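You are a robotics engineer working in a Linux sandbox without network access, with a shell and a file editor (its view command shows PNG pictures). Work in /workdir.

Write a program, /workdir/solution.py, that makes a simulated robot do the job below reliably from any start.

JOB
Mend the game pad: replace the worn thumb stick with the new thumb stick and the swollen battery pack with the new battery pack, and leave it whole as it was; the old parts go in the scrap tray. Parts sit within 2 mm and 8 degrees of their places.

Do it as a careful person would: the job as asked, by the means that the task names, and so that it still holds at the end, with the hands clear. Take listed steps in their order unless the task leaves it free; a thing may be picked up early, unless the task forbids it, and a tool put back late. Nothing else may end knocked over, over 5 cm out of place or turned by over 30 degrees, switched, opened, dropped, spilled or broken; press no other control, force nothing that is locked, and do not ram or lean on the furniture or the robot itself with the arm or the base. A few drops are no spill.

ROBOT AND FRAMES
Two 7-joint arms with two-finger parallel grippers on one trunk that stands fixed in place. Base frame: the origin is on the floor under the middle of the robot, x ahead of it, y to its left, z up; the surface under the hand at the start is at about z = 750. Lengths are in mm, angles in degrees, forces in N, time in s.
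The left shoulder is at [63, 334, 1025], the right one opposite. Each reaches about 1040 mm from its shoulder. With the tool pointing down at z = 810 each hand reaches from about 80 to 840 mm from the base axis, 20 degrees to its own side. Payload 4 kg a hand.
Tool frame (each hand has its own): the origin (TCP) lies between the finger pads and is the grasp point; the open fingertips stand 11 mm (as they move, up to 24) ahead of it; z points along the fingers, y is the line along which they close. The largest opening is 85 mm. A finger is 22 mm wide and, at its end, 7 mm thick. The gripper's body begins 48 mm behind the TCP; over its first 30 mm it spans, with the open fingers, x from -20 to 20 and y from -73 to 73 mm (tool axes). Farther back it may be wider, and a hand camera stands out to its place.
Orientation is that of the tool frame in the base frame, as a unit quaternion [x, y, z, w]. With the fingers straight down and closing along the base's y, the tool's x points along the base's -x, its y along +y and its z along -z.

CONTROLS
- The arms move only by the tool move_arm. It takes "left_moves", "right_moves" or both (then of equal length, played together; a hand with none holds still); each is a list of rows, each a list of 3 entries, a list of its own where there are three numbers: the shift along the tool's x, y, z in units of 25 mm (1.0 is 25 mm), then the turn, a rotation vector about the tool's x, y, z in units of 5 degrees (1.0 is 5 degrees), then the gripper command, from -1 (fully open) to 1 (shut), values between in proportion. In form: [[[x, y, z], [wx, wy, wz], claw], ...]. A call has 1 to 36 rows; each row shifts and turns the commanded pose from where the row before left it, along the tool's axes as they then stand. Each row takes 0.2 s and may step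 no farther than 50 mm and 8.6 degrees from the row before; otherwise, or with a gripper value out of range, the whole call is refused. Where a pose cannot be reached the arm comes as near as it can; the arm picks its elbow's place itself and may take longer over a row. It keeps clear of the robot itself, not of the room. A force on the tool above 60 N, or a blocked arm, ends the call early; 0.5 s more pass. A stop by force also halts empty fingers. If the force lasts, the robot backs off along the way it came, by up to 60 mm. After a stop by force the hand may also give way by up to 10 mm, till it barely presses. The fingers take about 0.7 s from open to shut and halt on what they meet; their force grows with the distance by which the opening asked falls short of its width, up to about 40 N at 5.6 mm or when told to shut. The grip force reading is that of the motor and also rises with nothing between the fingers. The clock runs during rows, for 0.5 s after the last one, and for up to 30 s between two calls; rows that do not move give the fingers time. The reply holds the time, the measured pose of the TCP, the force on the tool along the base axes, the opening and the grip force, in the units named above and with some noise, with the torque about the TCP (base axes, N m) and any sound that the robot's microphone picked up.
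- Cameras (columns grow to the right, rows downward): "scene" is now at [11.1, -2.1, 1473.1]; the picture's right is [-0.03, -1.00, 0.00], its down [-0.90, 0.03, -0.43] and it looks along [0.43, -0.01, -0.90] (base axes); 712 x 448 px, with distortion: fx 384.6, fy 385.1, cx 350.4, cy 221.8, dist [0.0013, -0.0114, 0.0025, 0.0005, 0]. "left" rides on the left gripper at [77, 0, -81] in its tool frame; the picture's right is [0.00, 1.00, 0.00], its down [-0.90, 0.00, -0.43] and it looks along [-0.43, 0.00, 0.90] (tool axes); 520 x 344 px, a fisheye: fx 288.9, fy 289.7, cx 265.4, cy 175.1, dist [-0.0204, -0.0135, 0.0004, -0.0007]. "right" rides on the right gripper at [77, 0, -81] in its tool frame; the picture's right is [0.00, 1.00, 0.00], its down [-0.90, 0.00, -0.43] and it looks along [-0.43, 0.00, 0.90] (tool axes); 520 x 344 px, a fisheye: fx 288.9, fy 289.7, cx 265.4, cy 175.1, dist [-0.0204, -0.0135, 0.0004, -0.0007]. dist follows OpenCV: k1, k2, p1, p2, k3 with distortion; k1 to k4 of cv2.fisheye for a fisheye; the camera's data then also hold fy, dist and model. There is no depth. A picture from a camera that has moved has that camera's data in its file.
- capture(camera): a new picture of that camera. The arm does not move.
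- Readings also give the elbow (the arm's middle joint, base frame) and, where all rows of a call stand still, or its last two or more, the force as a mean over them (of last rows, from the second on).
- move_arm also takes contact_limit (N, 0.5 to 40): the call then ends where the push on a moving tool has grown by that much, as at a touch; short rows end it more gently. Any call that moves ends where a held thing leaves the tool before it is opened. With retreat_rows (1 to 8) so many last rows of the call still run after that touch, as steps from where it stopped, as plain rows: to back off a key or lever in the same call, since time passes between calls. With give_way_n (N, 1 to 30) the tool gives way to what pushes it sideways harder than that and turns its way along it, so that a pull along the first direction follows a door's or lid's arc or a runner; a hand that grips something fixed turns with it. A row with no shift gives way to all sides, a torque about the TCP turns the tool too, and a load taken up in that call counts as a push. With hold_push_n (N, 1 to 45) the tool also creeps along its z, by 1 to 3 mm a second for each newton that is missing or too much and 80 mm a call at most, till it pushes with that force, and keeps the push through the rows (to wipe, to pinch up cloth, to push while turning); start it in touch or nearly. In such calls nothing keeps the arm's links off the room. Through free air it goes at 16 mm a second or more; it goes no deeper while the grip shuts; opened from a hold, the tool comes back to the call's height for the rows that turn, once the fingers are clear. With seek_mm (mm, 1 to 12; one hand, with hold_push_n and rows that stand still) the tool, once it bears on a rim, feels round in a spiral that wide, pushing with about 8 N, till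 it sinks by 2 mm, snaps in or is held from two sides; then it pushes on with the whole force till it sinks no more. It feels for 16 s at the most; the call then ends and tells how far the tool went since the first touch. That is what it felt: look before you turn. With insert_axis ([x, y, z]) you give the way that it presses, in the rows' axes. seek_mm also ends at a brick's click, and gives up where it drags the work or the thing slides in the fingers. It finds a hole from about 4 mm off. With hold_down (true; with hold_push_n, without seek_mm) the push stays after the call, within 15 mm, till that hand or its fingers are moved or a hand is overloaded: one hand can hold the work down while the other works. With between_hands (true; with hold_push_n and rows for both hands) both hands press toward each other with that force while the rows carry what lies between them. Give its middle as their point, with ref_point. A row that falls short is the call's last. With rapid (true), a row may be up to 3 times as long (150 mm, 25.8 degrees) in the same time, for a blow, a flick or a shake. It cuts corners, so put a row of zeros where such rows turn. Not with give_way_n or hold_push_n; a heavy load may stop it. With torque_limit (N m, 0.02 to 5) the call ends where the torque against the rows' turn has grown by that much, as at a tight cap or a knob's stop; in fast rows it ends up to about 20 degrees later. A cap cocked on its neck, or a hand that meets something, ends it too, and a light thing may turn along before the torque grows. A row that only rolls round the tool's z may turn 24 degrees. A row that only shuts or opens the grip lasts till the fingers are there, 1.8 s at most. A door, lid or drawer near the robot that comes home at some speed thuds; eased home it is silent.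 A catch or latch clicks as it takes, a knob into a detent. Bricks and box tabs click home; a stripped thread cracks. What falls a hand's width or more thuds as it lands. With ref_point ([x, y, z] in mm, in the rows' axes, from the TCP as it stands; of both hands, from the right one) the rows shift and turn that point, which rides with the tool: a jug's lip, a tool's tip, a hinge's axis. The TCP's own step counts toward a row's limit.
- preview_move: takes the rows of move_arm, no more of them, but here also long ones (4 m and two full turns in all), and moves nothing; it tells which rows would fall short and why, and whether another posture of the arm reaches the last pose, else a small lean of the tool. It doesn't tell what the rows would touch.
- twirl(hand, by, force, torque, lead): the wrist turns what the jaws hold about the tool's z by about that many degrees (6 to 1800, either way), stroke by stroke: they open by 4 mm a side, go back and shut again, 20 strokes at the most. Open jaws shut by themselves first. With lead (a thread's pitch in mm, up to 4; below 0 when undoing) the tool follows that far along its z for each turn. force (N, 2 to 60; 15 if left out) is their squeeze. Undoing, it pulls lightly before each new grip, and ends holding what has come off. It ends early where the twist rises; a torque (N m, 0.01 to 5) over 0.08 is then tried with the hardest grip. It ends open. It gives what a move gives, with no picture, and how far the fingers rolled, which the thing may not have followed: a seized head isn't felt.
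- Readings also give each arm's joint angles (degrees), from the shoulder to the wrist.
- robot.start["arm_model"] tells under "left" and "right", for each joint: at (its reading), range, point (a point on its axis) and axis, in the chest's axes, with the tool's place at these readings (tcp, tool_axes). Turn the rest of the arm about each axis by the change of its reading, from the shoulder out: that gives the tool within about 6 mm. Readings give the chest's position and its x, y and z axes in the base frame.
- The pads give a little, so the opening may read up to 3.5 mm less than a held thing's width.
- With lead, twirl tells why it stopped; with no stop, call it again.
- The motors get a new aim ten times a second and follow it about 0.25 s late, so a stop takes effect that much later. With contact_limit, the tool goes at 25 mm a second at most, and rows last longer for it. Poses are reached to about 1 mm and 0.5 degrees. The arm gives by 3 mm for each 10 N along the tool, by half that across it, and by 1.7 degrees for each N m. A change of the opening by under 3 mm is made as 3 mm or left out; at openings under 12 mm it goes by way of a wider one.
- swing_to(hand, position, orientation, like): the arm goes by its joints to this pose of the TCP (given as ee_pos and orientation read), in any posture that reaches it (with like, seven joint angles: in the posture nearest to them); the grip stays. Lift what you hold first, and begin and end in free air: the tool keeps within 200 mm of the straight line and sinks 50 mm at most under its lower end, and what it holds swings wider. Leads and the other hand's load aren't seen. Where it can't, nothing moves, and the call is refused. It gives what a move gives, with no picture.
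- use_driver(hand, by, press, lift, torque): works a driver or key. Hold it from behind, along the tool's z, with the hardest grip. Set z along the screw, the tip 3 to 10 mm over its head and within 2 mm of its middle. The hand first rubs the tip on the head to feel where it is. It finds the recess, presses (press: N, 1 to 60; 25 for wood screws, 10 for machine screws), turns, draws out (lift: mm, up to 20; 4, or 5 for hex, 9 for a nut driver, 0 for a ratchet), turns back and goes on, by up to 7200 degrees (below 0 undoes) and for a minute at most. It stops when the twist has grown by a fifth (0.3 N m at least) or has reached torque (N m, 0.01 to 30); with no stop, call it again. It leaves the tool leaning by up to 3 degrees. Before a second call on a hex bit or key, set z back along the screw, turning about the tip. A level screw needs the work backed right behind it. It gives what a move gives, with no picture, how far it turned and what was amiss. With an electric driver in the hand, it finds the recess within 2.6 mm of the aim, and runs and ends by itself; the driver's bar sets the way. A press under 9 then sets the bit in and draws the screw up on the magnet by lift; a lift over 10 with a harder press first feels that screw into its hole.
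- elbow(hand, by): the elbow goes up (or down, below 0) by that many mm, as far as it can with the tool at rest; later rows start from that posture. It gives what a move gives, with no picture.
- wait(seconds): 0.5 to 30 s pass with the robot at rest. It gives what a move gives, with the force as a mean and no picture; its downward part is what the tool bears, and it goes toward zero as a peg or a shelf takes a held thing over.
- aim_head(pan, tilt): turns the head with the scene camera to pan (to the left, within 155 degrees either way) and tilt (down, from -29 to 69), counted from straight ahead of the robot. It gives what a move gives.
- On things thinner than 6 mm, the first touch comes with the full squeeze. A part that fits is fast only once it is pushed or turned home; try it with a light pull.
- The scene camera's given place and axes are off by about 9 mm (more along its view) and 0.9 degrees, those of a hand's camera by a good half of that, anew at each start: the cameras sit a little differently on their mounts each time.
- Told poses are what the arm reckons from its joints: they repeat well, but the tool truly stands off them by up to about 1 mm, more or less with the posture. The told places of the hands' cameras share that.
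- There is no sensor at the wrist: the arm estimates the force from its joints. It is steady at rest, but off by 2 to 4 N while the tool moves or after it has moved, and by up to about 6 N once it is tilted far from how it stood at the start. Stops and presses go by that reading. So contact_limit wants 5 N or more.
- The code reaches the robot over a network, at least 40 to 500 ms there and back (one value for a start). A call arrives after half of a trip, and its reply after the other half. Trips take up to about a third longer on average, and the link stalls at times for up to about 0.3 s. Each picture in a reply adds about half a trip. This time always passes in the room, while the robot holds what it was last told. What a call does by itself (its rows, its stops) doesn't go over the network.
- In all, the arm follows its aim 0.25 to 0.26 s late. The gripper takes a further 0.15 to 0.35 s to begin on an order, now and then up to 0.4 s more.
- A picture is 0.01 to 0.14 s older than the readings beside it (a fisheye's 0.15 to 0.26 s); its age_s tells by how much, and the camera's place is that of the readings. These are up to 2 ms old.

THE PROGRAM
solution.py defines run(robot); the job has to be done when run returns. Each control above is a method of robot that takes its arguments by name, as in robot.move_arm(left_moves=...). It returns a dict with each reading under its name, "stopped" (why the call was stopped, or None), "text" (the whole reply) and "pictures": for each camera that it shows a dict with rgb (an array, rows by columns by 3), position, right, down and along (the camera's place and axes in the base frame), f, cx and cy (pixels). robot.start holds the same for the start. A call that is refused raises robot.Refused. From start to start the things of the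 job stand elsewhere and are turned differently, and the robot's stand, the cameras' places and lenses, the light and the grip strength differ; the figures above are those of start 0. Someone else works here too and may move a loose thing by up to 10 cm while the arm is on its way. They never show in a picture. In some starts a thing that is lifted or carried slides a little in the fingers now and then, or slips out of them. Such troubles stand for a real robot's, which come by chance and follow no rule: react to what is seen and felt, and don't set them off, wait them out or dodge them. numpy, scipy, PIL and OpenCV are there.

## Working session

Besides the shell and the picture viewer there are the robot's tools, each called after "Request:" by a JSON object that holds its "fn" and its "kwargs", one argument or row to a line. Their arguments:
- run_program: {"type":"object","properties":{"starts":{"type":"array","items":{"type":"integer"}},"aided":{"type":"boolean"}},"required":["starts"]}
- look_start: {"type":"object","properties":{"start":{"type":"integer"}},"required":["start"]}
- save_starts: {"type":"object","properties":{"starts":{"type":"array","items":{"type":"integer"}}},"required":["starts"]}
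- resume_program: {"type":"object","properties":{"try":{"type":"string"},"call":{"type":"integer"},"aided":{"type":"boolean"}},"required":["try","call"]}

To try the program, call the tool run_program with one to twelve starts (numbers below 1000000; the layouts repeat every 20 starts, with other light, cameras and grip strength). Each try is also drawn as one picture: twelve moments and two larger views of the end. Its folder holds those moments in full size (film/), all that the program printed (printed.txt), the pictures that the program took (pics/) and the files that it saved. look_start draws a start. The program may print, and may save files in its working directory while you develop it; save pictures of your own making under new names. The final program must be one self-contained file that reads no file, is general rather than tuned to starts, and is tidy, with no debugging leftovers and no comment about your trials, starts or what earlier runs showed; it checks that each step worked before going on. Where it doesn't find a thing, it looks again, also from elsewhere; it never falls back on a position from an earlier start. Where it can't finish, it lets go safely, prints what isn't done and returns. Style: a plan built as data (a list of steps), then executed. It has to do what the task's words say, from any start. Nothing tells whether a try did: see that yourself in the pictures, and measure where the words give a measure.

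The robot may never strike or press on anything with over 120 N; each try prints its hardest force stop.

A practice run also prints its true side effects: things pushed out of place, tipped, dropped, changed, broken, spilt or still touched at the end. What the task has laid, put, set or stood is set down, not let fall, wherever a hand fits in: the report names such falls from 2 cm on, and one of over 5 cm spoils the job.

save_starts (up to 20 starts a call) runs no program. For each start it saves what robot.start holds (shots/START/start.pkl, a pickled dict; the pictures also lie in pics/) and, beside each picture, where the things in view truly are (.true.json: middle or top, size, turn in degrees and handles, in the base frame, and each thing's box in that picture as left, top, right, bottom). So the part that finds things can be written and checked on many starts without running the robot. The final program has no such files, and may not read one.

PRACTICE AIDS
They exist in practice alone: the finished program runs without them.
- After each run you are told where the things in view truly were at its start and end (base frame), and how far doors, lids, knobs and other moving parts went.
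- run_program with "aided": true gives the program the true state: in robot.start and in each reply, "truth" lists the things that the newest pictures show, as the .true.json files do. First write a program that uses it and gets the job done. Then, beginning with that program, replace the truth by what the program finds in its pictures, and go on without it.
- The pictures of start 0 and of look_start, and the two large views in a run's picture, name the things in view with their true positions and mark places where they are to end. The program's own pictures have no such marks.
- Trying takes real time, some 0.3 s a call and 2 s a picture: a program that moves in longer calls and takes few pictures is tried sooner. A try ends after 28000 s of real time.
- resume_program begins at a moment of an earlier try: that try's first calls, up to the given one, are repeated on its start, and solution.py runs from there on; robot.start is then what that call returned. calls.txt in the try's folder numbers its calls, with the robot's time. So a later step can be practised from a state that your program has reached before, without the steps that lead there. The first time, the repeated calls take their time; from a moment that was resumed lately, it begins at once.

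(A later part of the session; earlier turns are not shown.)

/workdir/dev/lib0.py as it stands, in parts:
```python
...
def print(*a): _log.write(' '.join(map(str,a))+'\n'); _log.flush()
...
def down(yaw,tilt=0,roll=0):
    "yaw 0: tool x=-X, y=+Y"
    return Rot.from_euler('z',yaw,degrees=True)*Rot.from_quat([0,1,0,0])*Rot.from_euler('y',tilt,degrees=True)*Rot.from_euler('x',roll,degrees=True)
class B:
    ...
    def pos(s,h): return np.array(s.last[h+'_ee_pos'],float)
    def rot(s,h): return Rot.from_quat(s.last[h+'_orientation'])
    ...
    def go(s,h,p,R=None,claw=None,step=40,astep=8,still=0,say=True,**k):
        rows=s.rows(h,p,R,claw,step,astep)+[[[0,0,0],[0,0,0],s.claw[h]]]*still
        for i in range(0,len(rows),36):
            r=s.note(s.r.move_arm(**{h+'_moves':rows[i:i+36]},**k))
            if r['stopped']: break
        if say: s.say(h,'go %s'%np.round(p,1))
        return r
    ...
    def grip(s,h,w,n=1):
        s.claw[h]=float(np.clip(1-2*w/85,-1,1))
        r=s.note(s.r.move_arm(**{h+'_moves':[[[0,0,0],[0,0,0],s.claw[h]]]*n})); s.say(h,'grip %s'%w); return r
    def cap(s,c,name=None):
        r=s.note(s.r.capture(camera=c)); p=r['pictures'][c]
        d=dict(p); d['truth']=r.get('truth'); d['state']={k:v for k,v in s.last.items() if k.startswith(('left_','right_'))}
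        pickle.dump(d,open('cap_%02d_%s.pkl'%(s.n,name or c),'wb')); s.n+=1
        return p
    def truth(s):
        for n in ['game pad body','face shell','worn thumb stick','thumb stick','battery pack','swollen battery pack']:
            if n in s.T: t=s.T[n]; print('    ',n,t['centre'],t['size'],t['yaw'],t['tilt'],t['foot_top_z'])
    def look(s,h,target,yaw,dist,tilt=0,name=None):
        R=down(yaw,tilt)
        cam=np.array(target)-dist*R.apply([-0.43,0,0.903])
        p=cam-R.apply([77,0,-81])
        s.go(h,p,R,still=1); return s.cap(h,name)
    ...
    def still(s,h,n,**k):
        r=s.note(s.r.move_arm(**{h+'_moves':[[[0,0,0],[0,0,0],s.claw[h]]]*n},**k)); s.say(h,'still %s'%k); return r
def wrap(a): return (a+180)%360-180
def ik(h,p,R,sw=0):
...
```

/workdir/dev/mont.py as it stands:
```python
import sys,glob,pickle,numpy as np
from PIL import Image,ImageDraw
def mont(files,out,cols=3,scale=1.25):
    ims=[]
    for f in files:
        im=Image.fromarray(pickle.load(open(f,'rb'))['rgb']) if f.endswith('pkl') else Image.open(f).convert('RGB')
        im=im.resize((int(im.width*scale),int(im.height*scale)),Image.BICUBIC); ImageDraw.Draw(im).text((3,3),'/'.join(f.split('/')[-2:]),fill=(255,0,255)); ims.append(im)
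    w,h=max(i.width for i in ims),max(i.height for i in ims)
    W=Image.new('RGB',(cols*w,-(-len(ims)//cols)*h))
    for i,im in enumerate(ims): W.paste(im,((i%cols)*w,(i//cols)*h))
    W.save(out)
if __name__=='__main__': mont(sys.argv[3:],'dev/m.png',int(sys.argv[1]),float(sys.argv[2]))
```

```bash
cd /workdir; grep -v -e '^     battery pack' -e '^     thumb' runs/005_start0/log.txt | cut -c1-330; python3 dev/mont.py 3 1.0 runs/005_start0/cap_0{0,2,3,6,9}*.pkl runs/005_start0/cap_10*
```

```text
[[ 2.25300550e-16  1.00000000e+00  0.00000000e+00]
 [ 9.06307787e-01 -1.96688635e-16 -4.22618262e-01]
 [-4.22618262e-01  8.79894161e-17 -9.06307787e-01]]
right grip 0 t 1.5 pos [449.7, -97.1, 1040.4] F [-0.1, 0.1, 0.0] M [0.0, -0.02, 0.02] w 0.0 g 28.4 stop None []
right swing [433. -33. 942.] [ 23.  29.   0.  94. -29.  62.  18.] -> [21.7, 28.9, -1.1, 94.1, -27.9, 61.8, 17.9] t 8.6 pos [432.8, -33.0, 942.1] F [1.8, 0.9, 1.4] M [-0.39, 0.15, 0.08] w 0.0 g 29.1 stop None []
right go [433.1 -33.1 811.8] t 10.3 pos [433.3, -33.7, 811.5] F [1.7, 0.3, -0.3] M [-0.11, 0.12, 0.24] w 0.0 g 29.4 stop None []
left swing [385.  65. 930.] [  39.   22.   -0.  102.    0.   56. -155.] -> [40.3, 22.2, 1.6, 101.5, -0.6, 56.5, -154.3] t 14.1 pos [385.0, 64.3, 930.3] F [0.7, -0.7, -0.9] M [0.07, 0.11, 0.09] w 85.2 g 0.1 stop None []
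left go [385.2  65.  830. ] t 15.5 pos [385.7, 65.7, 829.1] F [1.6, -1.0, 0.3] M [0.1, 0.19, 0.11] w 85.2 g 0.1 stop None []
right go [433.4 -33.5 776.9] t 19.1 pos [433.6, -33.0, 786.3] F [1.4, -1.0, 1.9] M [-0.18, 0.13, 0.24] w 0.0 g 28.9 stop stopped in row 11 (right hand): the force on the tool changed by as much as was asked; the commanded pose now lies on the row's line, as far along as the tool got ["stopped in row 11 (right hand): the force on
right still {'hold_push_n': 30, 'hold_down': True, 'insert_axis': [0.0, 0.42261826174069944, 0.9063077870366498]} t 22.1 pos [433.6, -32.7, 786.0] F [-3.6, -5.5, 29.8] M [-0.19, 0.43, 0.23] w 0.0 g 28.7 stop None []
     game pad body [394.0, 47.0, 759.0] [176.0, 58.0, 18.0] -64.0 0 [750.0, 768.0]
     face shell [394.0, 47.0, 772.0] [136.0, 58.0, 17.0] -64.0 0 [763.0, 780.0]
     worn thumb stick [375.0, 84.0, 777.0] [22.0, 22.0, 27.0] -64.0 0 [763.0, 790.0]
left go [400.6  33.5 830. ] t 23.6 pos [400.8, 33.4, 829.6] F [0.8, 0.5, 0.5] M [-0.09, 0.2, 0.01] w 85.2 g 0.0 stop None []
left go [400.6  33.5 787. ] t 25.6 pos [401.0, 33.1, 788.6] F [1.9, -0.2, 1.5] M [-0.14, 0.25, -0.05] w 85.2 g 0.0 stop None []
left grip 0 t 28.6 pos [400.7, 33.9, 789.2] F [0.8, 1.0, 5.3] M [-0.06, 0.09, -0.1] w 58.0 g 40.2 stop None []
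left go [400.6  33.5 789. ] t 30.0 pos [400.7, 33.8, 789.2] F [0.3, 2.9, 4.6] M [-0.31, -0.05, 0.01] w 58.0 g 39.7 stop None []
right  t 30.0 pos [433.8, -32.6, 786.0] F [-3.1, -5.3, 29.4] M [-0.22, 0.41, 0.26] w 0.0 g 28.9 stop None []
     game pad body [394.0, 47.0, 759.0] [176.0, 58.0, 18.0] -64.0 0 [750.0, 768.0]
     face shell [394.0, 47.0, 772.0] [136.0, 58.0, 17.0] -64.0 0 [763.0, 780.0]
     worn thumb stick [376.0, 84.0, 777.0] [22.0, 22.0, 27.0] -64.0 0 [763.0, 790.0]
left go [400.6  33.5 791. ] t 32.0 pos [400.8, 33.7, 789.6] F [1.9, 2.6, 1.4] M [-0.21, -0.23, 0.1] w 58.0 g 39.8 stop None []
right  t 32.0 pos [433.8, -32.7, 786.0] F [-3.2, -5.6, 29.4] M [-0.15, 0.38, 0.21] w 0.0 g 29.1 stop None []
     game pad body [394.0, 47.0, 759.0] [176.0, 58.0, 18.0] -64.0 0 [750.0, 769.0]
     face shell [394.0, 47.0, 772.0] [136.0, 58.0, 17.0] -64.0 1 [763.0, 782.0]
     worn thumb stick [376.0, 84.0, 778.0] [22.0, 22.0, 27.0] -64.0 0 [764.0, 791.0]
left go [400.6  33.5 793. ] t 34.1 pos [401.0, 33.6, 790.0] F [4.3, 0.8, -3.7] M [0.14, -0.31, 0.15] w 58.0 g 39.9 stop None []
right  t 34.1 pos [433.9, -32.7, 786.0] F [-3.2, -5.6, 29.7] M [-0.16, 0.4, 0.22] w 0.0 g 29.0 stop None []
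     game pad body [394.0, 47.0, 760.0] [176.0, 58.0, 18.0] -64.0 1 [750.0, 770.0]
     face shell [394.0, 47.0, 773.0] [136.0, 58.0, 17.0] -64.0 1 [763.0, 783.0]
     worn thumb stick [376.0, 84.0, 778.0] [22.0, 22.0, 27.0] -64.0 1 [765.0, 792.0]
left go [400.6  33.5 796. ] t 36.5 pos [400.0, 32.6, 798.3] F [1.1, -0.7, -1.0] M [-0.01, 0.13, -0.06] w 58.0 g 39.9 stop None ['heard: pop']
right  t 36.5 pos [433.8, -32.6, 786.0] F [-3.3, -5.4, 29.5] M [-0.15, 0.39, 0.24] w 0.0 g 28.6 stop None ['heard: pop']
     game pad body [394.0, 47.0, 759.0] [176.0, 58.0, 18.0] -64.0 0 [750.0, 768.0]
     face shell [393.0, 46.0, 781.0] [136.0, 58.0, 17.0] -64.0 1 [771.0, 791.0]
     worn thumb stick [376.0, 84.0, 776.0] [22.0, 22.0, 27.0] -63.0 0 [763.0, 790.0]
left go [400.6  33.5 800. ] t 38.6 pos [400.6, 33.5, 800.4] F [0.1, 0.0, -1.7] M [-0.06, -0.04, -0.15] w 58.0 g 39.7 stop None []
right  t 38.6 pos [433.8, -32.5, 786.0] F [-3.1, -5.3, 27.5] M [-0.34, 0.37, 0.19] w 0.0 g 28.9 stop None []
     game pad body [394.0, 47.0, 759.0] [176.0, 58.0, 18.0] -64.0 0 [750.0, 768.0]
     face shell [393.0, 47.0, 783.0] [136.0, 58.0, 17.0] -64.0 0 [774.0, 792.0]
     worn thumb stick [376.0, 84.0, 776.0] [22.0, 22.0, 27.0] -63.0 0 [763.0, 790.0]
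left go [400.6  33.5 805. ] t 40.9 pos [400.5, 33.9, 804.9] F [0.2, 0.5, -2.4] M [-0.02, -0.04, -0.09] w 58.0 g 39.4 stop None []
right  t 40.9 pos [433.8, -32.5, 786.0] F [-2.9, -5.4, 31.2] M [0.04, 0.43, 0.35] w 0.0 g 29.0 stop None []
     game pad body [394.0, 47.0, 759.0] [176.0, 58.0, 18.0] -64.0 0 [750.0, 768.0]
     face shell [393.0, 47.0, 788.0] [136.0, 58.0, 17.0] -64.0 0 [779.0, 797.0]
     worn thumb stick [376.0, 84.0, 776.0] [22.0, 22.0, 27.0] -63.0 0 [763.0, 790.0]
```

View /workdir/dev/m.png

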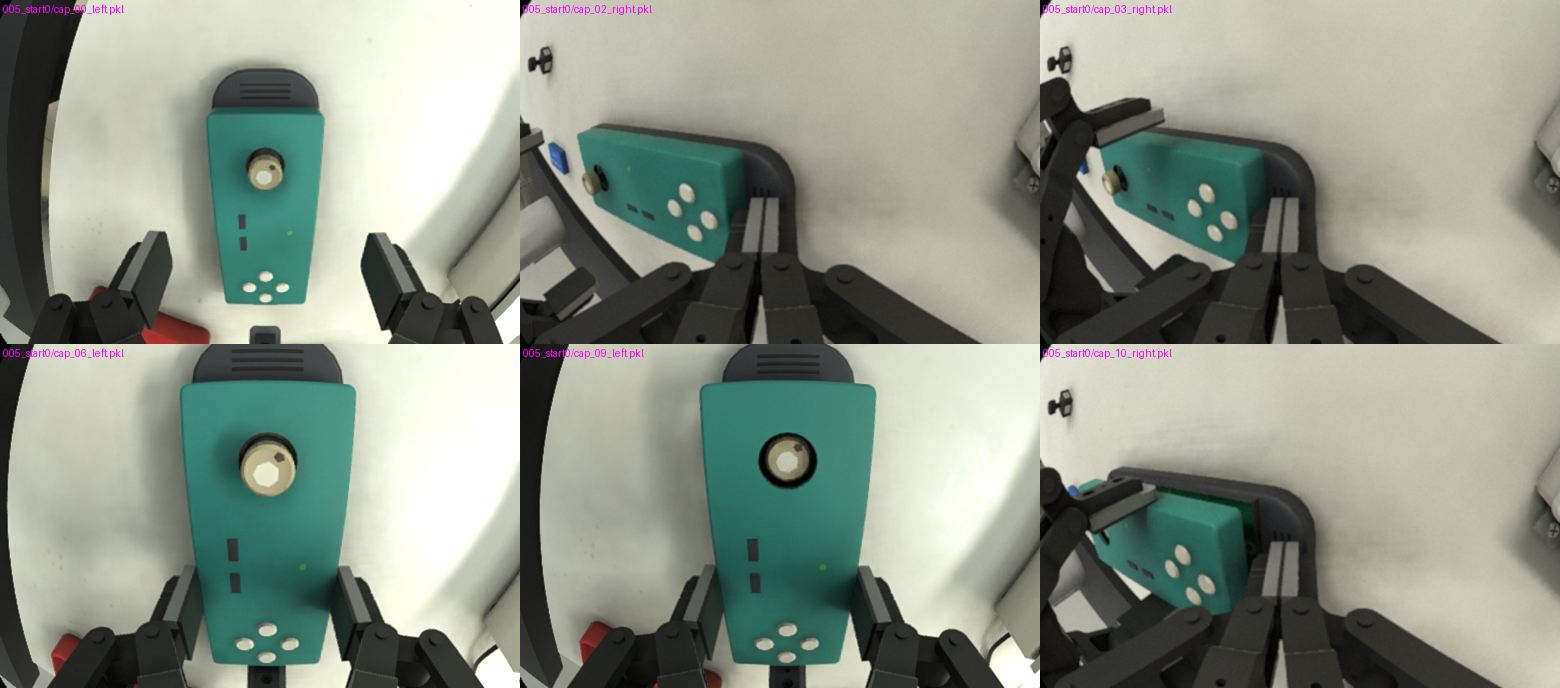

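```bash
cd /workdir; cat dev/lib0.py > solution.py; cat >> solution.py <<'E'
def run(robot):
    b=B(robot); b.claw={'left':1,'right':1}
    c=np.array([394,47,0.]); y=-64
    F=Rot.from_euler('z',y,degrees=True); at=lambda x,yy,z:c+F.apply([x,yy,z])
    b.go('left',at(15,0,825),down(y),step=5); b.cap('right')
    b.go('left',at(-20,0,900),down(y),step=20); b.cap('right')
    b.go('left',at(-40,20,930),down(y,0,0),step=20); b.cap('right')
    b.go('left',[290,60,850],down(-75),step=20)
    b.go('left',[290,60,785],down(-75),step=20)
    b.go('left',[290,60,765],down(-75),step=2,contact_limit=6); b.cap('left'); b.truth()
    b.grip('left',80)
    b.go('left',[290,60,860],down(-75),step=20)
    b.go('right',b.pos('right')+[0,0,40]);b.go('right',b.pos('right')+[30,-200,100])
    b.look('left',at(0,0,765),y,175,15); b.truth()
    b.look('left',at(-40,0,765),y,140,0)
    b.look('left',at(20,0,765),y,150,0)
    b.look('left',at(0,0,765),y-90,160,25)
    b.look('left',at(0,0,765),y-90,140,0)
    b.look('left',at(0,0,765),y-90,140,-25); b.truth()
    b.go('left',at(0,0,900),down(y))
E
```

```text
(no output)
```

Request:
{"fn": "resume_program", "kwargs": {
  "try": "005_start0",
  "call": 27,
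  "aided": true
}}

```text
start 0: the program ran to its end; ended at 82 s after 27 calls; force stops 0; side effects: none; picture: runs/006_start0/film.png
truly, at the start (base frame, mm): game pad body middle [394.0, 47.0, 759.0], turned -64.0 degrees; battery pack middle [284.0, 225.0, 754.0], turned 107.0 degrees; thumb stick middle [393.0, 262.0, 763.0], turned -17.0 degrees; face shell middle [394.0, 47.0, 772.0], turned -64.0 degrees; worn thumb stick middle [375.0, 84.0, 777.0], turned -64.0 degrees; scrap tray top [350.0, -155.0, 754.0], turned -90.0 degrees; heating plate plug middle [555.0, -130.0, 783.0], turned 90.0 degrees; toothbrush middle [545.0, 360.0, 758.0], turned 94.0 degrees; cleaning sponge middle [550.0, 500.0, 761.0]; scrap tray middle [350.0, -155.0, 764.0], turned -90.0 degrees; spare battery middle [630.0, 355.0, 752.0], turned 85.0 degrees; spare battery middle [635.0, 480.0, 752.0], turned 94.0 degrees; small plastic cup middle [648.0, 550.0, 770.0], turned 90.0 degrees; heating plate cord middle [662.0, -65.0, 762.0]; alcohol pad tin middle [555.0, 595.0, 757.0], turned 90.0 degrees; lid middle [638.0, 677.0, 860.0], turned -90.0 degrees
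truly, at the end (base frame, mm): game pad body middle [394.0, 47.0, 759.0], turned -64.0 degrees; battery pack middle [284.0, 225.0, 754.0], turned 107.0 degrees; thumb stick middle [393.0, 262.0, 763.0], turned -17.0 degrees; battery clamp middle [399.0, 36.0, 769.0], turned -64.0 degrees; face shell middle [286.0, 74.0, 759.0], turned -74.0 degrees; worn thumb stick middle [376.0, 83.0, 776.0], turned -64.0 degrees; swollen battery pack middle [399.0, 36.0, 767.0], turned -64.0 degrees; scrap tray top [350.0, -155.0, 754.0], turned -90.0 degrees; heating plate plug middle [555.0, -130.0, 783.0], turned 90.0 degrees; scrap tray middle [350.0, -155.0, 764.0], turned -90.0 degrees; heating plate middle [640.0, 150.0, 790.0], turned 90.0 degrees; heating plate cord middle [662.0, -65.0, 762.0]; toothbrush middle [545.0, 360.0, 758.0], turned 94.0 degrees; spare battery middle [630.0, 355.0, 752.0], turned 85.0 degrees
```

```bash
cd /workdir; grep -v -e '^     ' runs/006_start0/log.txt | cut -c1-230; python3 dev/mont.py 3 1.25 runs/006_start0/cap_0{1,2,3,4,5,6,7,8,9}*.pkl; python3 -c "
import pickle
for t in pickle.load(open('runs/006_start0/cap_07_left.pkl','rb'))['truth']:
    if any(k in t['name'] for k in ('pad','clamp','shell','stick','pack')): print(t)"
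```

```text
left go [400.6  33.5 825. ] t 43.7 pos [400.7, 33.1, 824.7] F [0.5, 0.4, -0.8] M [-0.07, -0.07, -0.09] w 58.0 g 39.8 stop None []
left go [385.2  65.  900. ] t 45.9 pos [385.3, 65.2, 900.1] F [1.4, -0.7, -1.7] M [0.04, 0.21, -0.04] w 58.0 g 39.2 stop None []
left go [394.4  91.7 930. ] t 47.8 pos [394.8, 91.7, 929.9] F [1.3, -0.3, -2.5] M [0.0, 0.07, 0.0] w 58.0 g 39.6 stop None []
left go [290  60 850] t 51.4 pos [290.8, 59.4, 850.6] F [1.1, -0.2, -0.8] M [0.07, 0.12, 0.05] w 58.0 g 39.6 stop None []
left go [290  60 785] t 53.0 pos [288.8, 60.8, 784.0] F [0.5, 0.2, 0.0] M [-0.19, 0.03, 0.14] w 58.0 g 40.0 stop None []
left go [290  60 765] t 55.0 pos [290.7, 59.9, 776.3] F [1.7, 0.3, -0.5] M [-0.13, 0.22, 0.0] w 58.0 g 39.8 stop stopped in row 6 (left hand): the force on the tool changed by as much as was asked; the commanded pose now lies on t
left grip 80 t 57.4 pos [290.1, 60.0, 776.5] F [1.9, 0.1, -0.3] M [-0.09, 0.29, 0.01] w 80.0 g 0.1 stop None []
left go [290  60 860] t 59.5 pos [290.5, 59.9, 859.6] F [0.6, -0.9, -0.7] M [0.0, 0.05, 0.07] w 80.0 g 0.1 stop None []
right go [433.5 -32.7 826.1] t 60.4 pos [433.1, -32.2, 811.2] F [0.8, 1.1, -1.7] M [-0.26, 0.0, 0.12] w 0.0 g 28.9 stop None []
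right go [ 463.1 -232.2  911.2] t 63.2 pos [463.2, -231.7, 911.5] F [0.9, 0.5, -0.3] M [-0.23, 0.13, 0.05] w 0.0 g 28.8 stop None []
left go [403.5  27.6 838.9] t 65.5 pos [402.5, 28.3, 838.9] F [0.1, 0.1, -0.1] M [-0.04, 0.01, -0.07] w 80.0 g 0.1 stop None []
left go [383.8  67.9 810.4] t 67.5 pos [383.6, 67.8, 810.3] F [0.8, 0.3, 0.1] M [-0.18, 0.13, 0.06] w 80.0 g 0.1 stop None []
left go [408.2  17.8 819.4] t 69.4 pos [409.0, 17.8, 819.7] F [0.3, 0.7, -0.5] M [-0.11, -0.05, 0.07] w 80.0 g 0.0 stop None []
left go [363.2  32.  819.1] t 73.3 pos [362.7, 31.5, 819.0] F [2.3, -0.4, 0.0] M [-0.09, 0.23, 0.18] w 80.0 g 0.1 stop None []
left go [378.9  39.6 810.4] t 75.7 pos [378.9, 39.4, 810.5] F [1.6, -0.1, -0.1] M [-0.04, 0.21, 0.04] w 80.0 g 0.2 stop None []
left go [397.6  48.7 813.3] t 78.1 pos [397.4, 48.7, 813.6] F [0.8, -0.5, 0.4] M [0.04, 0.14, -0.03] w 80.0 g 0.1 stop None []
left go [394.  47. 900.] t 81.9 pos [394.7, 47.1, 900.3] F [0.8, -1.2, -1.3] M [0.09, 0.15, -0.12] w 80.0 g 0.1 stop None []
{'name': 'game pad body', 'centre': [394.0, 47.0, 759.0], 'size': [176.0, 58.0, 18.0], 'yaw': -64.0, 'tilt': 0, 'foot_top_z': [750.0, 767.0]}
{'name': 'battery pack', 'centre': [284.0, 225.0, 754.0], 'size': [44.0, 28.0, 9.0], 'yaw': 107.0, 'tilt': 0, 'foot_top_z': [750.0, 759.0]}
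{'name': 'thumb stick', 'centre': [393.0, 262.0, 763.0], 'size': [22.0, 22.0, 27.0], 'yaw': -17.0, 'tilt': 0, 'foot_top_z': [750.0, 777.0]}
{'name': 'battery clamp', 'centre': [399.0, 36.0, 769.0], 'size': [14.0, 36.0, 11.0], 'yaw': -64.0, 'tilt': 0, 'foot_top_z': [763.0, 774.0]}
{'name': 'face shell', 'centre': [286.0, 74.0, 759.0], 'size': [136.0, 58.0, 17.0], 'yaw': -74.0, 'tilt': 0, 'foot_top_z': [750.0, 767.0]}
{'name': 'worn thumb stick', 'centre': [376.0, 83.0, 776.0], 'size': [22.0, 22.0, 27.0], 'yaw': -64.0, 'tilt': 0, 'foot_top_z': [763.0, 790.0]}
{'name': 'swollen battery pack', 'centre': [399.0, 36.0, 767.0], 'size': [44.0, 28.0, 9.0], 'yaw': -64.0, 'tilt': 0, 'foot_top_z': [763.0, 772.0]}
```

View /workdir/dev/m.png

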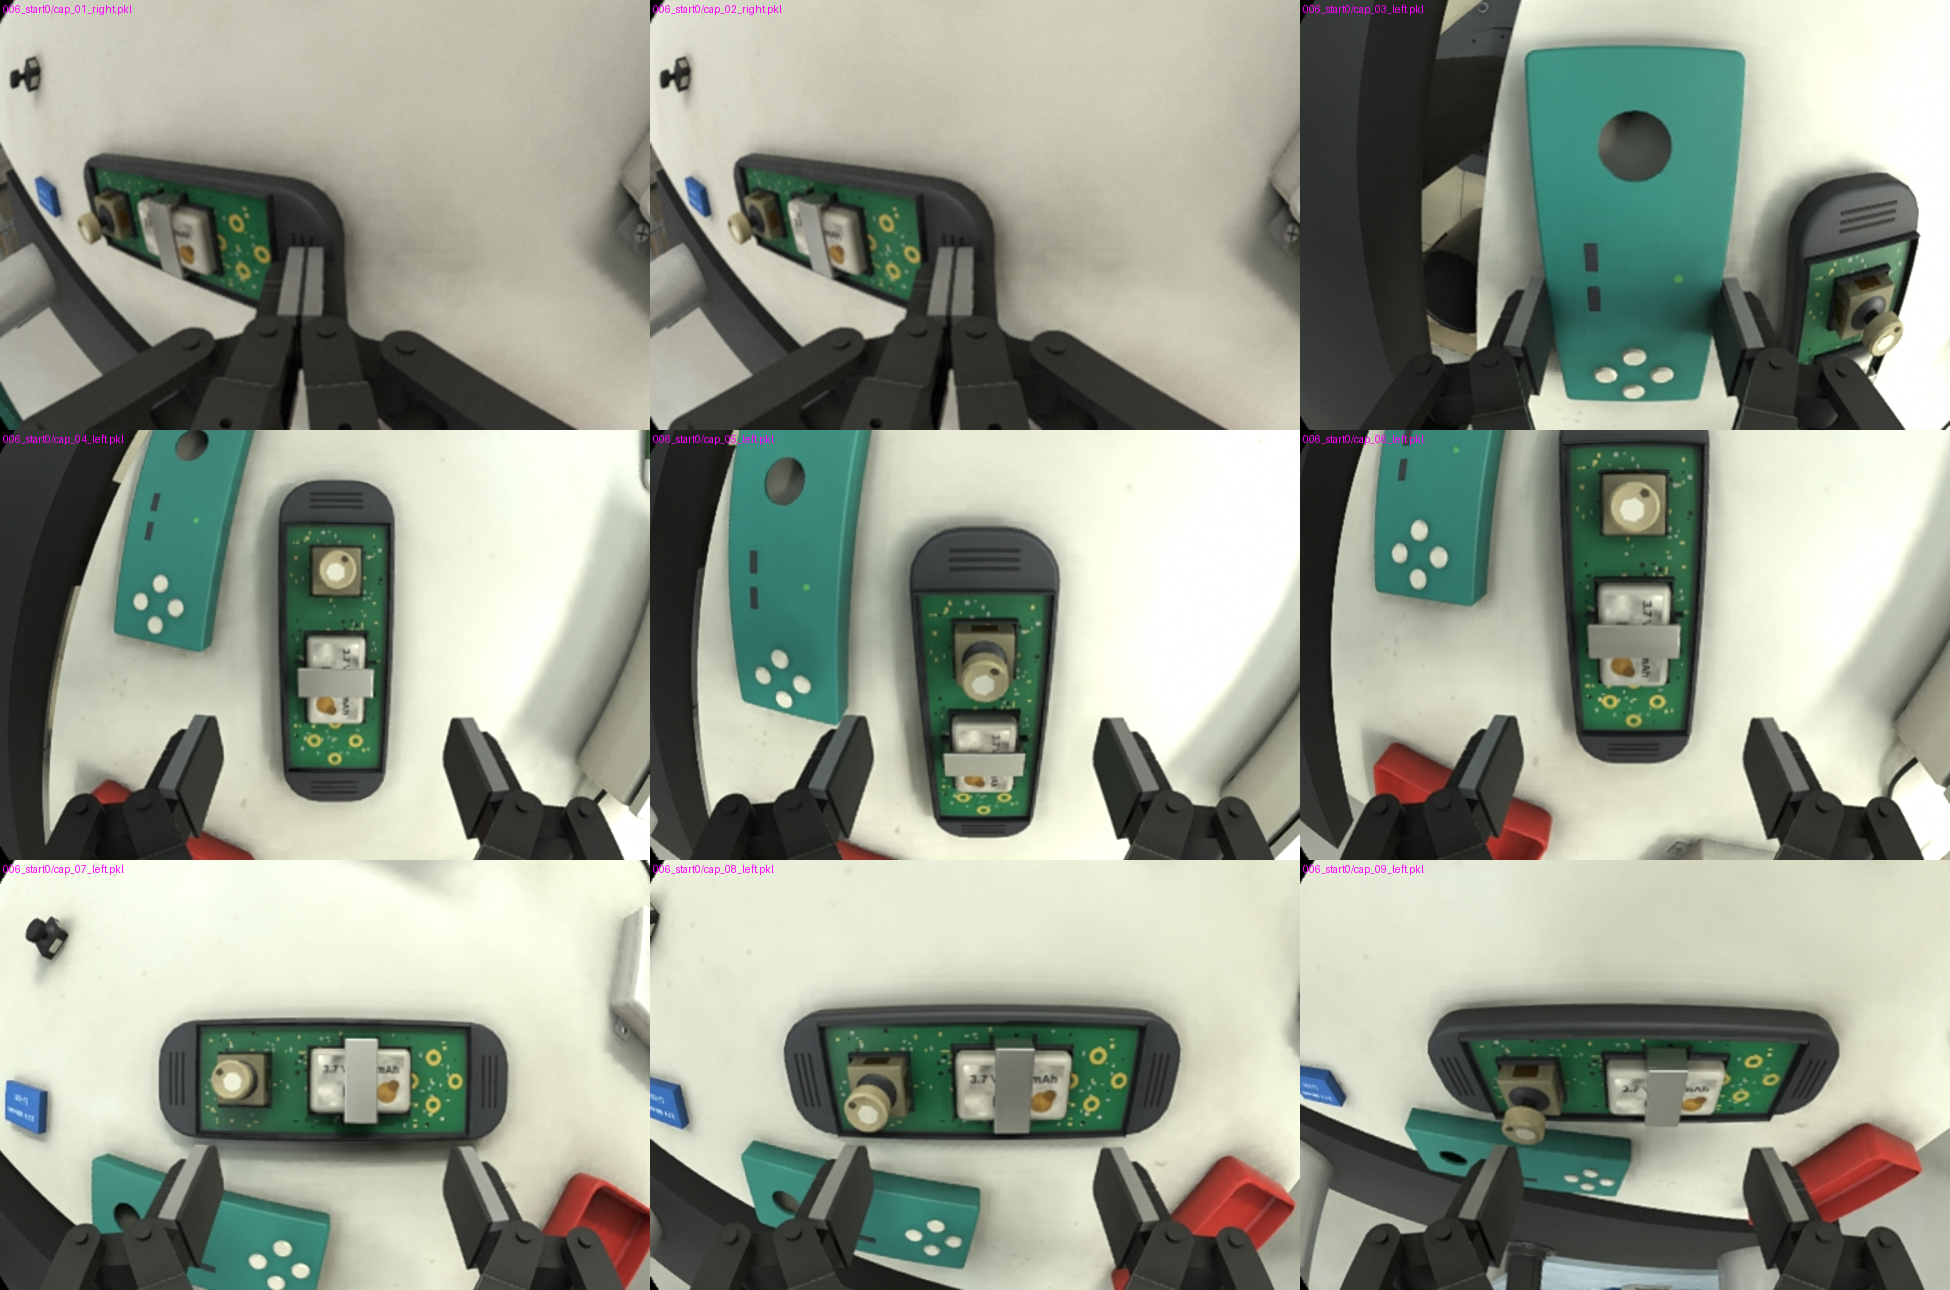

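```bash
cd /workdir; cat > dev/crop.py <<'E'
import sys,pickle,glob,numpy as np
from PIL import Image
def crops(L,out='dev/m.png',cols=2,scale=5,gamma=0.7):
    ims=[]
    for f,box in L:
        a=pickle.load(open(glob.glob(f)[0],'rb'))['rgb']; a=(255*(a/255.)**gamma).astype('uint8')
        im=Image.fromarray(a).crop(box); ims.append(im.resize((im.width*scale,im.height*scale),Image.BICUBIC))
    w,h=max(i.width for i in ims),max(i.height for i in ims)
    W=Image.new('RGB',(cols*w,-(-len(ims)//cols)*h))
    for i,im in enumerate(ims): W.paste(im,((i%cols)*w,(i//cols)*h))
    W.save(out)
E
python3 -c "
import sys; sys.path.insert(0,'dev')
from crop import *
r='runs/006_start0/cap_'
crops([(r+'07*',(150,115,350,235)),(r+'08*',(145,110,345,230)),(r+'09*',(140,110,340,230)),(r+'03*',(370,170,520,290)),('runs/003_start0/cap_05*',(200,110,400,230)),(r+'05*',(170,135,370,255))],scale=4)"
```

```text
(no output)
```

View /workdir/dev/m.png

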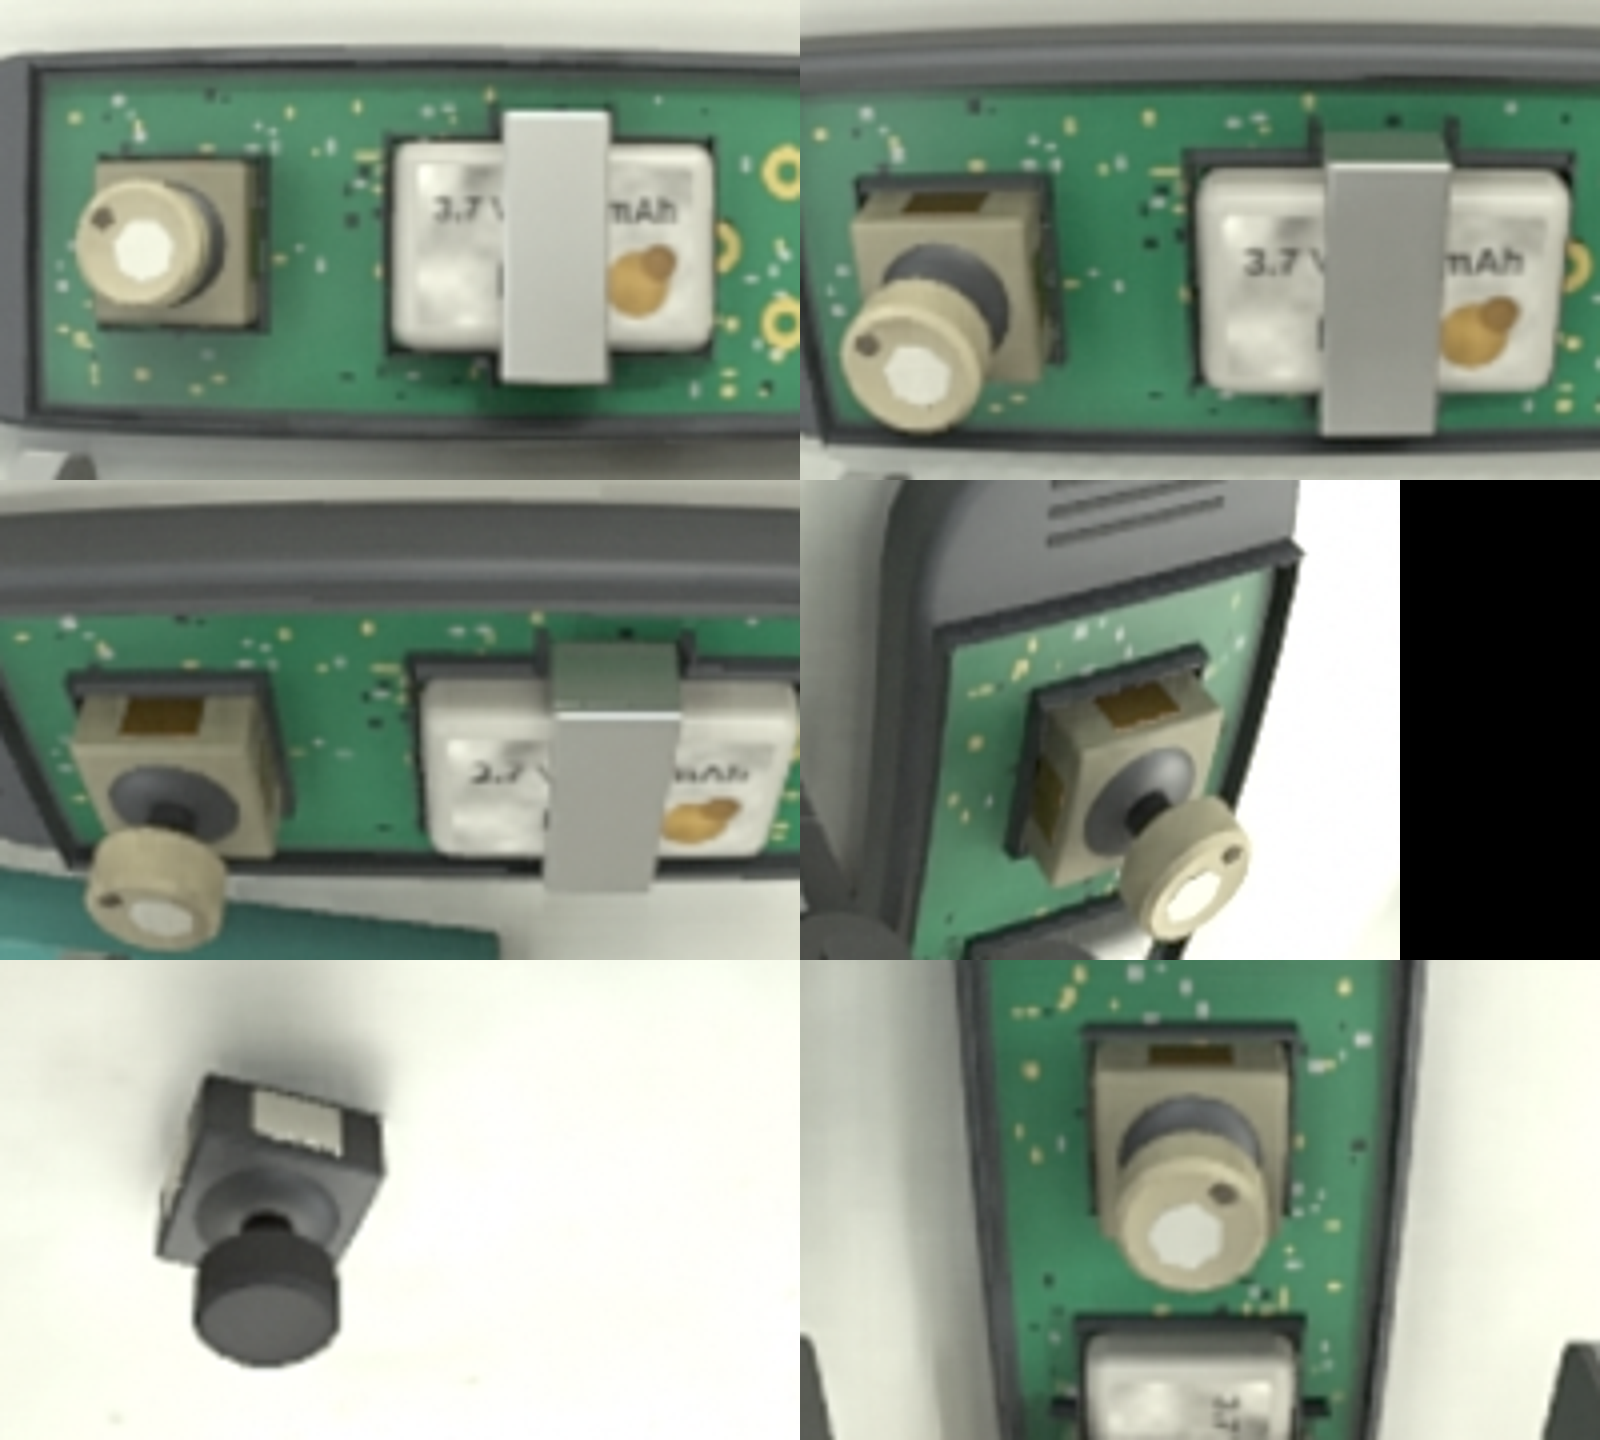

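```bash
cd /workdir; sed -i "s/'battery pack','swollen battery pack'\]/'battery pack','swollen battery pack','battery clamp']/" dev/lib0.py
python3 - <<'E'
s=open('dev/lib0.py').read()
s=s.replace("def truth(s):\n        for n in [","def truth(s,*names):\n        for n in names or [")
open('dev/lib0.py','w').write(s)
E
tail -2 runs/006_start0/calls.txt; cat dev/lib0.py > solution.py; cat >> solution.py <<'E'
def run(robot):
    b=B(robot); b.claw={'left':-0.9,'right':1}
    c=np.array([394,47,0.]); y=-64
    F=Rot.from_euler('z',y,degrees=True); at=lambda x,yy,z:c+F.apply([x,yy,z])
    for x,w,name in ((-40.8,36,'worn thumb stick'),(12.2,48,'battery clamp')):
        b.grip('left',w)
        b.go('left',at(x,0,830),down(y),still=3)
        b.go('left',at(x,0,792),down(y),step=8,still=3); b.cap('left')
        b.grip('left',0)
        b.go('left',at(x,0,800),down(y),step=2,still=3); b.cap('left'); b.truth('game pad body',name)
        b.go('left',at(x,0,792),down(y),step=2,still=3); b.cap('left'); b.truth('game pad body',name)
        b.grip('left',w)
        b.go('left',at(x,0,830),down(y),still=3)
E
```

```text
53 78.4 s capture
54 81.9 s move_arm
```

Request:
{"fn": "resume_program", "kwargs": {
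  "try": "006_start0",
  "call": 54,
  "aided": true
}}

```text
start 0: the program ran to its end; ended at 115 s after 22 calls; force stops 0; side effects: none; picture: runs/007_start0/film.png
truly, at the start (base frame, mm): game pad body middle [394.0, 47.0, 759.0], turned -64.0 degrees; battery pack middle [284.0, 225.0, 754.0], turned 107.0 degrees; thumb stick middle [393.0, 262.0, 763.0], turned -17.0 degrees; face shell middle [394.0, 47.0, 772.0], turned -64.0 degrees; worn thumb stick middle [375.0, 84.0, 777.0], turned -64.0 degrees; scrap tray top [350.0, -155.0, 754.0], turned -90.0 degrees; heating plate plug middle [555.0, -130.0, 783.0], turned 90.0 degrees; toothbrush middle [545.0, 360.0, 758.0], turned 94.0 degrees; cleaning sponge middle [550.0, 500.0, 761.0]; scrap tray middle [350.0, -155.0, 764.0], turned -90.0 degrees; spare battery middle [630.0, 355.0, 752.0], turned 85.0 degrees; spare battery middle [635.0, 480.0, 752.0], turned 94.0 degrees; small plastic cup middle [648.0, 550.0, 770.0], turned 90.0 degrees; heating plate cord middle [662.0, -65.0, 762.0]; alcohol pad tin middle [555.0, 595.0, 757.0], turned 90.0 degrees; lid middle [638.0, 677.0, 860.0], turned -90.0 degrees
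truly, at the end (base frame, mm): game pad body middle [393.0, 47.0, 759.0], turned -64.0 degrees; battery pack middle [284.0, 225.0, 754.0], turned 107.0 degrees; thumb stick middle [393.0, 262.0, 763.0], turned -17.0 degrees; battery clamp middle [399.0, 37.0, 769.0], turned -64.0 degrees; face shell middle [286.0, 74.0, 759.0], turned -74.0 degrees; worn thumb stick middle [375.0, 84.0, 776.0], turned -64.0 degrees; swollen battery pack middle [398.0, 36.0, 767.0], turned -64.0 degrees; scrap tray top [350.0, -155.0, 754.0], turned -90.0 degrees; heating plate plug middle [555.0, -130.0, 783.0], turned 90.0 degrees; scrap tray middle [350.0, -155.0, 764.0], turned -90.0 degrees; heating plate middle [640.0, 150.0, 790.0], turned 90.0 degrees; heating plate cord middle [662.0, -65.0, 762.0]; toothbrush middle [545.0, 360.0, 758.0], turned 94.0 degrees; spare battery middle [630.0, 355.0, 752.0], turned 85.0 degrees
```

```bash
cd /workdir; cut -c1-200 runs/007_start0/log.txt; python3 dev/mont.py 3 1 runs/007_start0/cap_*.pkl
```

```text
left grip 36 t 83.5 pos [394.9, 47.0, 900.1] F [1.0, -1.1, -1.0] M [0.09, 0.18, -0.08] w 36.0 g 0.0 stop None []
left go [376.1  83.7 830. ] t 85.6 pos [375.5, 83.8, 830.3] F [1.5, -0.2, 0.3] M [0.0, 0.14, 0.1] w 36.0 g 0.1 stop None []
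left go [376.1  83.7 792. ] t 88.0 pos [375.8, 83.5, 790.9] F [0.4, 1.0, 0.8] M [-0.15, 0.1, 0.08] w 36.0 g 0.0 stop None []
left grip 0 t 89.9 pos [375.9, 83.5, 791.1] F [0.4, 0.8, 0.9] M [-0.14, 0.09, 0.08] w 22.0 g 40.3 stop None []
left go [376.1  83.7 800. ] t 92.3 pos [376.3, 83.5, 800.1] F [1.0, -0.4, -3.2] M [0.08, 0.29, -0.11] w 22.0 g 39.6 stop None []
     game pad body [394.0, 47.0, 767.0] [176.0, 58.0, 18.0] -64.0 1 [757.0, 777.0]
     worn thumb stick [376.0, 84.0, 785.0] [22.0, 22.0, 27.0] -64.0 1 [772.0, 799.0]
left go [376.1  83.7 792. ] t 95.2 pos [376.3, 83.7, 792.2] F [1.4, -1.1, -3.0] M [0.13, 0.21, 0.03] w 22.0 g 39.9 stop None []
     game pad body [394.0, 47.0, 760.0] [176.0, 58.0, 18.0] -64.0 1 [750.0, 769.0]
     worn thumb stick [376.0, 84.0, 778.0] [22.0, 22.0, 27.0] -64.0 0 [764.0, 791.0]
left grip 36 t 97.1 pos [376.3, 83.6, 792.4] F [1.2, -1.0, -1.6] M [0.08, 0.18, 0.01] w 36.0 g 0.1 stop None []
left go [376.1  83.7 830. ] t 98.8 pos [376.5, 83.6, 830.1] F [0.2, 0.2, 0.1] M [-0.21, -0.04, 0.05] w 36.0 g 0.1 stop None []
left grip 48 t 100.2 pos [376.5, 83.6, 830.1] F [0.0, 0.3, 0.2] M [-0.23, -0.07, 0.05] w 48.0 g 0.1 stop None []
left go [399.3  36.  830. ] t 102.0 pos [399.5, 36.2, 828.8] F [0.4, 0.0, -0.2] M [-0.1, 0.02, 0.03] w 48.0 g 0.0 stop None []
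left go [399.3  36.  792. ] t 104.5 pos [399.2, 36.5, 792.5] F [1.6, -0.1, 0.3] M [0.0, 0.29, 0.09] w 47.6 g 0.0 stop None []
left grip 0 t 106.5 pos [399.3, 36.4, 792.7] F [1.7, -0.1, 0.5] M [-0.01, 0.26, 0.08] w 35.6 g 40.1 stop None []
left go [399.3  36.  800. ] t 108.7 pos [399.3, 35.7, 799.4] F [1.5, 0.6, -2.2] M [-0.21, 0.3, -0.07] w 35.6 g 39.3 stop None []
     game pad body [393.0, 47.0, 766.0] [176.0, 58.0, 18.0] -64.0 0 [757.0, 774.0]
     battery clamp [399.0, 36.0, 776.0] [14.0, 36.0, 11.0] -64.0 0 [770.0, 781.0]
left go [399.3  36.  792. ] t 111.5 pos [399.6, 36.5, 792.9] F [0.7, 0.3, -0.4] M [-0.13, 0.02, 0.0] w 35.6 g 40.3 stop None []
     game pad body [393.0, 47.0, 759.0] [176.0, 58.0, 18.0] -64.0 0 [750.0, 768.0]
     battery clamp [399.0, 37.0, 769.0] [14.0, 36.0, 11.0] -64.0 0 [763.0, 774.0]
left grip 48 t 113.4 pos [399.6, 36.6, 792.9] F [0.4, 0.5, 0.4] M [-0.14, 0.02, 0.0] w 48.0 g 0.0 stop None []
left go [399.3  36.  830. ] t 115.0 pos [399.0, 35.5, 829.6] F [0.5, -1.1, -0.5] M [0.01, 0.01, -0.04] w 48.0 g 0.0 stop None []
```

View /workdir/dev/m.png

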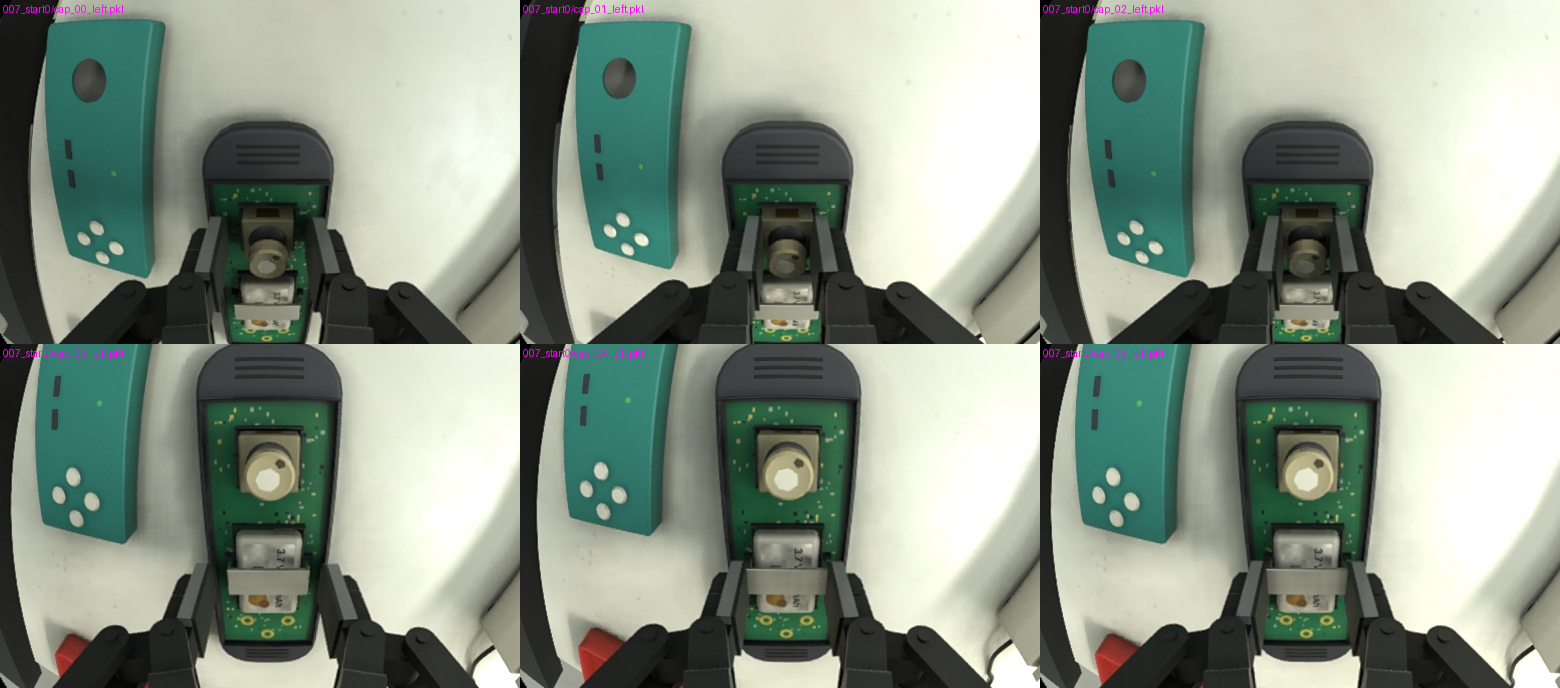

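```bash
cd /workdir; python3 - <<'E'
s=open('dev/lib0.py').read()
s=s.replace("def wrap(a)","""    def fine(s,h,p,R,tol=0.25,n=4,**k):
        s.go(h,p,R,still=3,say=False,**k)
        for i in range(n):
            e=s.pos(h)-p; a=(R.inv()*s.rot(h)).as_rotvec(degrees=True)
            print('   err',np.round(e,1),np.round(a,2))
            if np.abs(e).max()<tol and np.abs(a).max()<0.2: break
            s.go(h,p,R,still=2,say=False)
def wrap(a)""")
open('dev/lib0.py','w').write(s)
E
cat dev/lib0.py > solution.py; cat >> solution.py <<'E'
def run(robot):
    b=B(robot); b.claw={'left':-0.9,'right':1}
    c=np.array([394,47,0.]); y=-64
    F=Rot.from_euler('z',y,degrees=True); at=lambda x,yy,z:c+F.apply([x,yy,z])
    Rh=down(y-90,0,25); R=down(y)
    b.go('left',at(-40.8,0,850),R)
    b.go('right',at(76,0,850)-24*Rh.apply([0,0,1]),Rh)
    b.fine('right',at(76,0,775)-24*Rh.apply([0,0,1]),Rh)
    b.go('right',b.pos('right')-[0,0,20],Rh,step=3,contact_limit=6)
    b.still('right',8,hold_push_n=35,hold_down=True,insert_axis=Rh.inv().apply([0,0,-1]).tolist()); b.cap('right')
    for x,w,name,park in ((-40.8,36,'worn thumb stick',[460,180]),(12.2,48,'battery clamp',[470,110]),(12.2,42,'swollen battery pack',[400,190])):
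        b.grip('left',w)
        b.go('left',at(x,0,830),R)
        b.fine('left',at(x,0,792),R,step=8); b.cap('left')
        b.grip('left',0)
        for i in range(5):
            b.go('left',b.pos('left')+[0,0,2.5],R,step=1,still=2); b.truth('game pad body',name)
        b.go('left',at(x,0,830),R,step=8); b.cap('left'); b.cap('right')
        b.go('left',park+[830],R,step=20)
        b.go('left',park+[785],R,step=20)
        b.go('left',park+[770],R,step=2,contact_limit=6)
        b.grip('left',w+10)
        b.go('left',park+[830],R,step=20,still=1); b.cap('left')
    b.grip('left',85)
    b.look('left',at(0,0,765),y,175,15); b.truth()
    b.look('left',at(-15,0,765),y,135,0)
    b.go('right',b.pos('right')+[0,0,60]);b.go('right',b.pos('right')+[30,-200,100])
    b.look('left',at(0,0,765),y-90,140,25)
    b.look('left',at(0,0,765),y-90,125,-20); b.truth()
    b.go('left',at(0,0,900),down(y))
E
```

```text
(no output)
```

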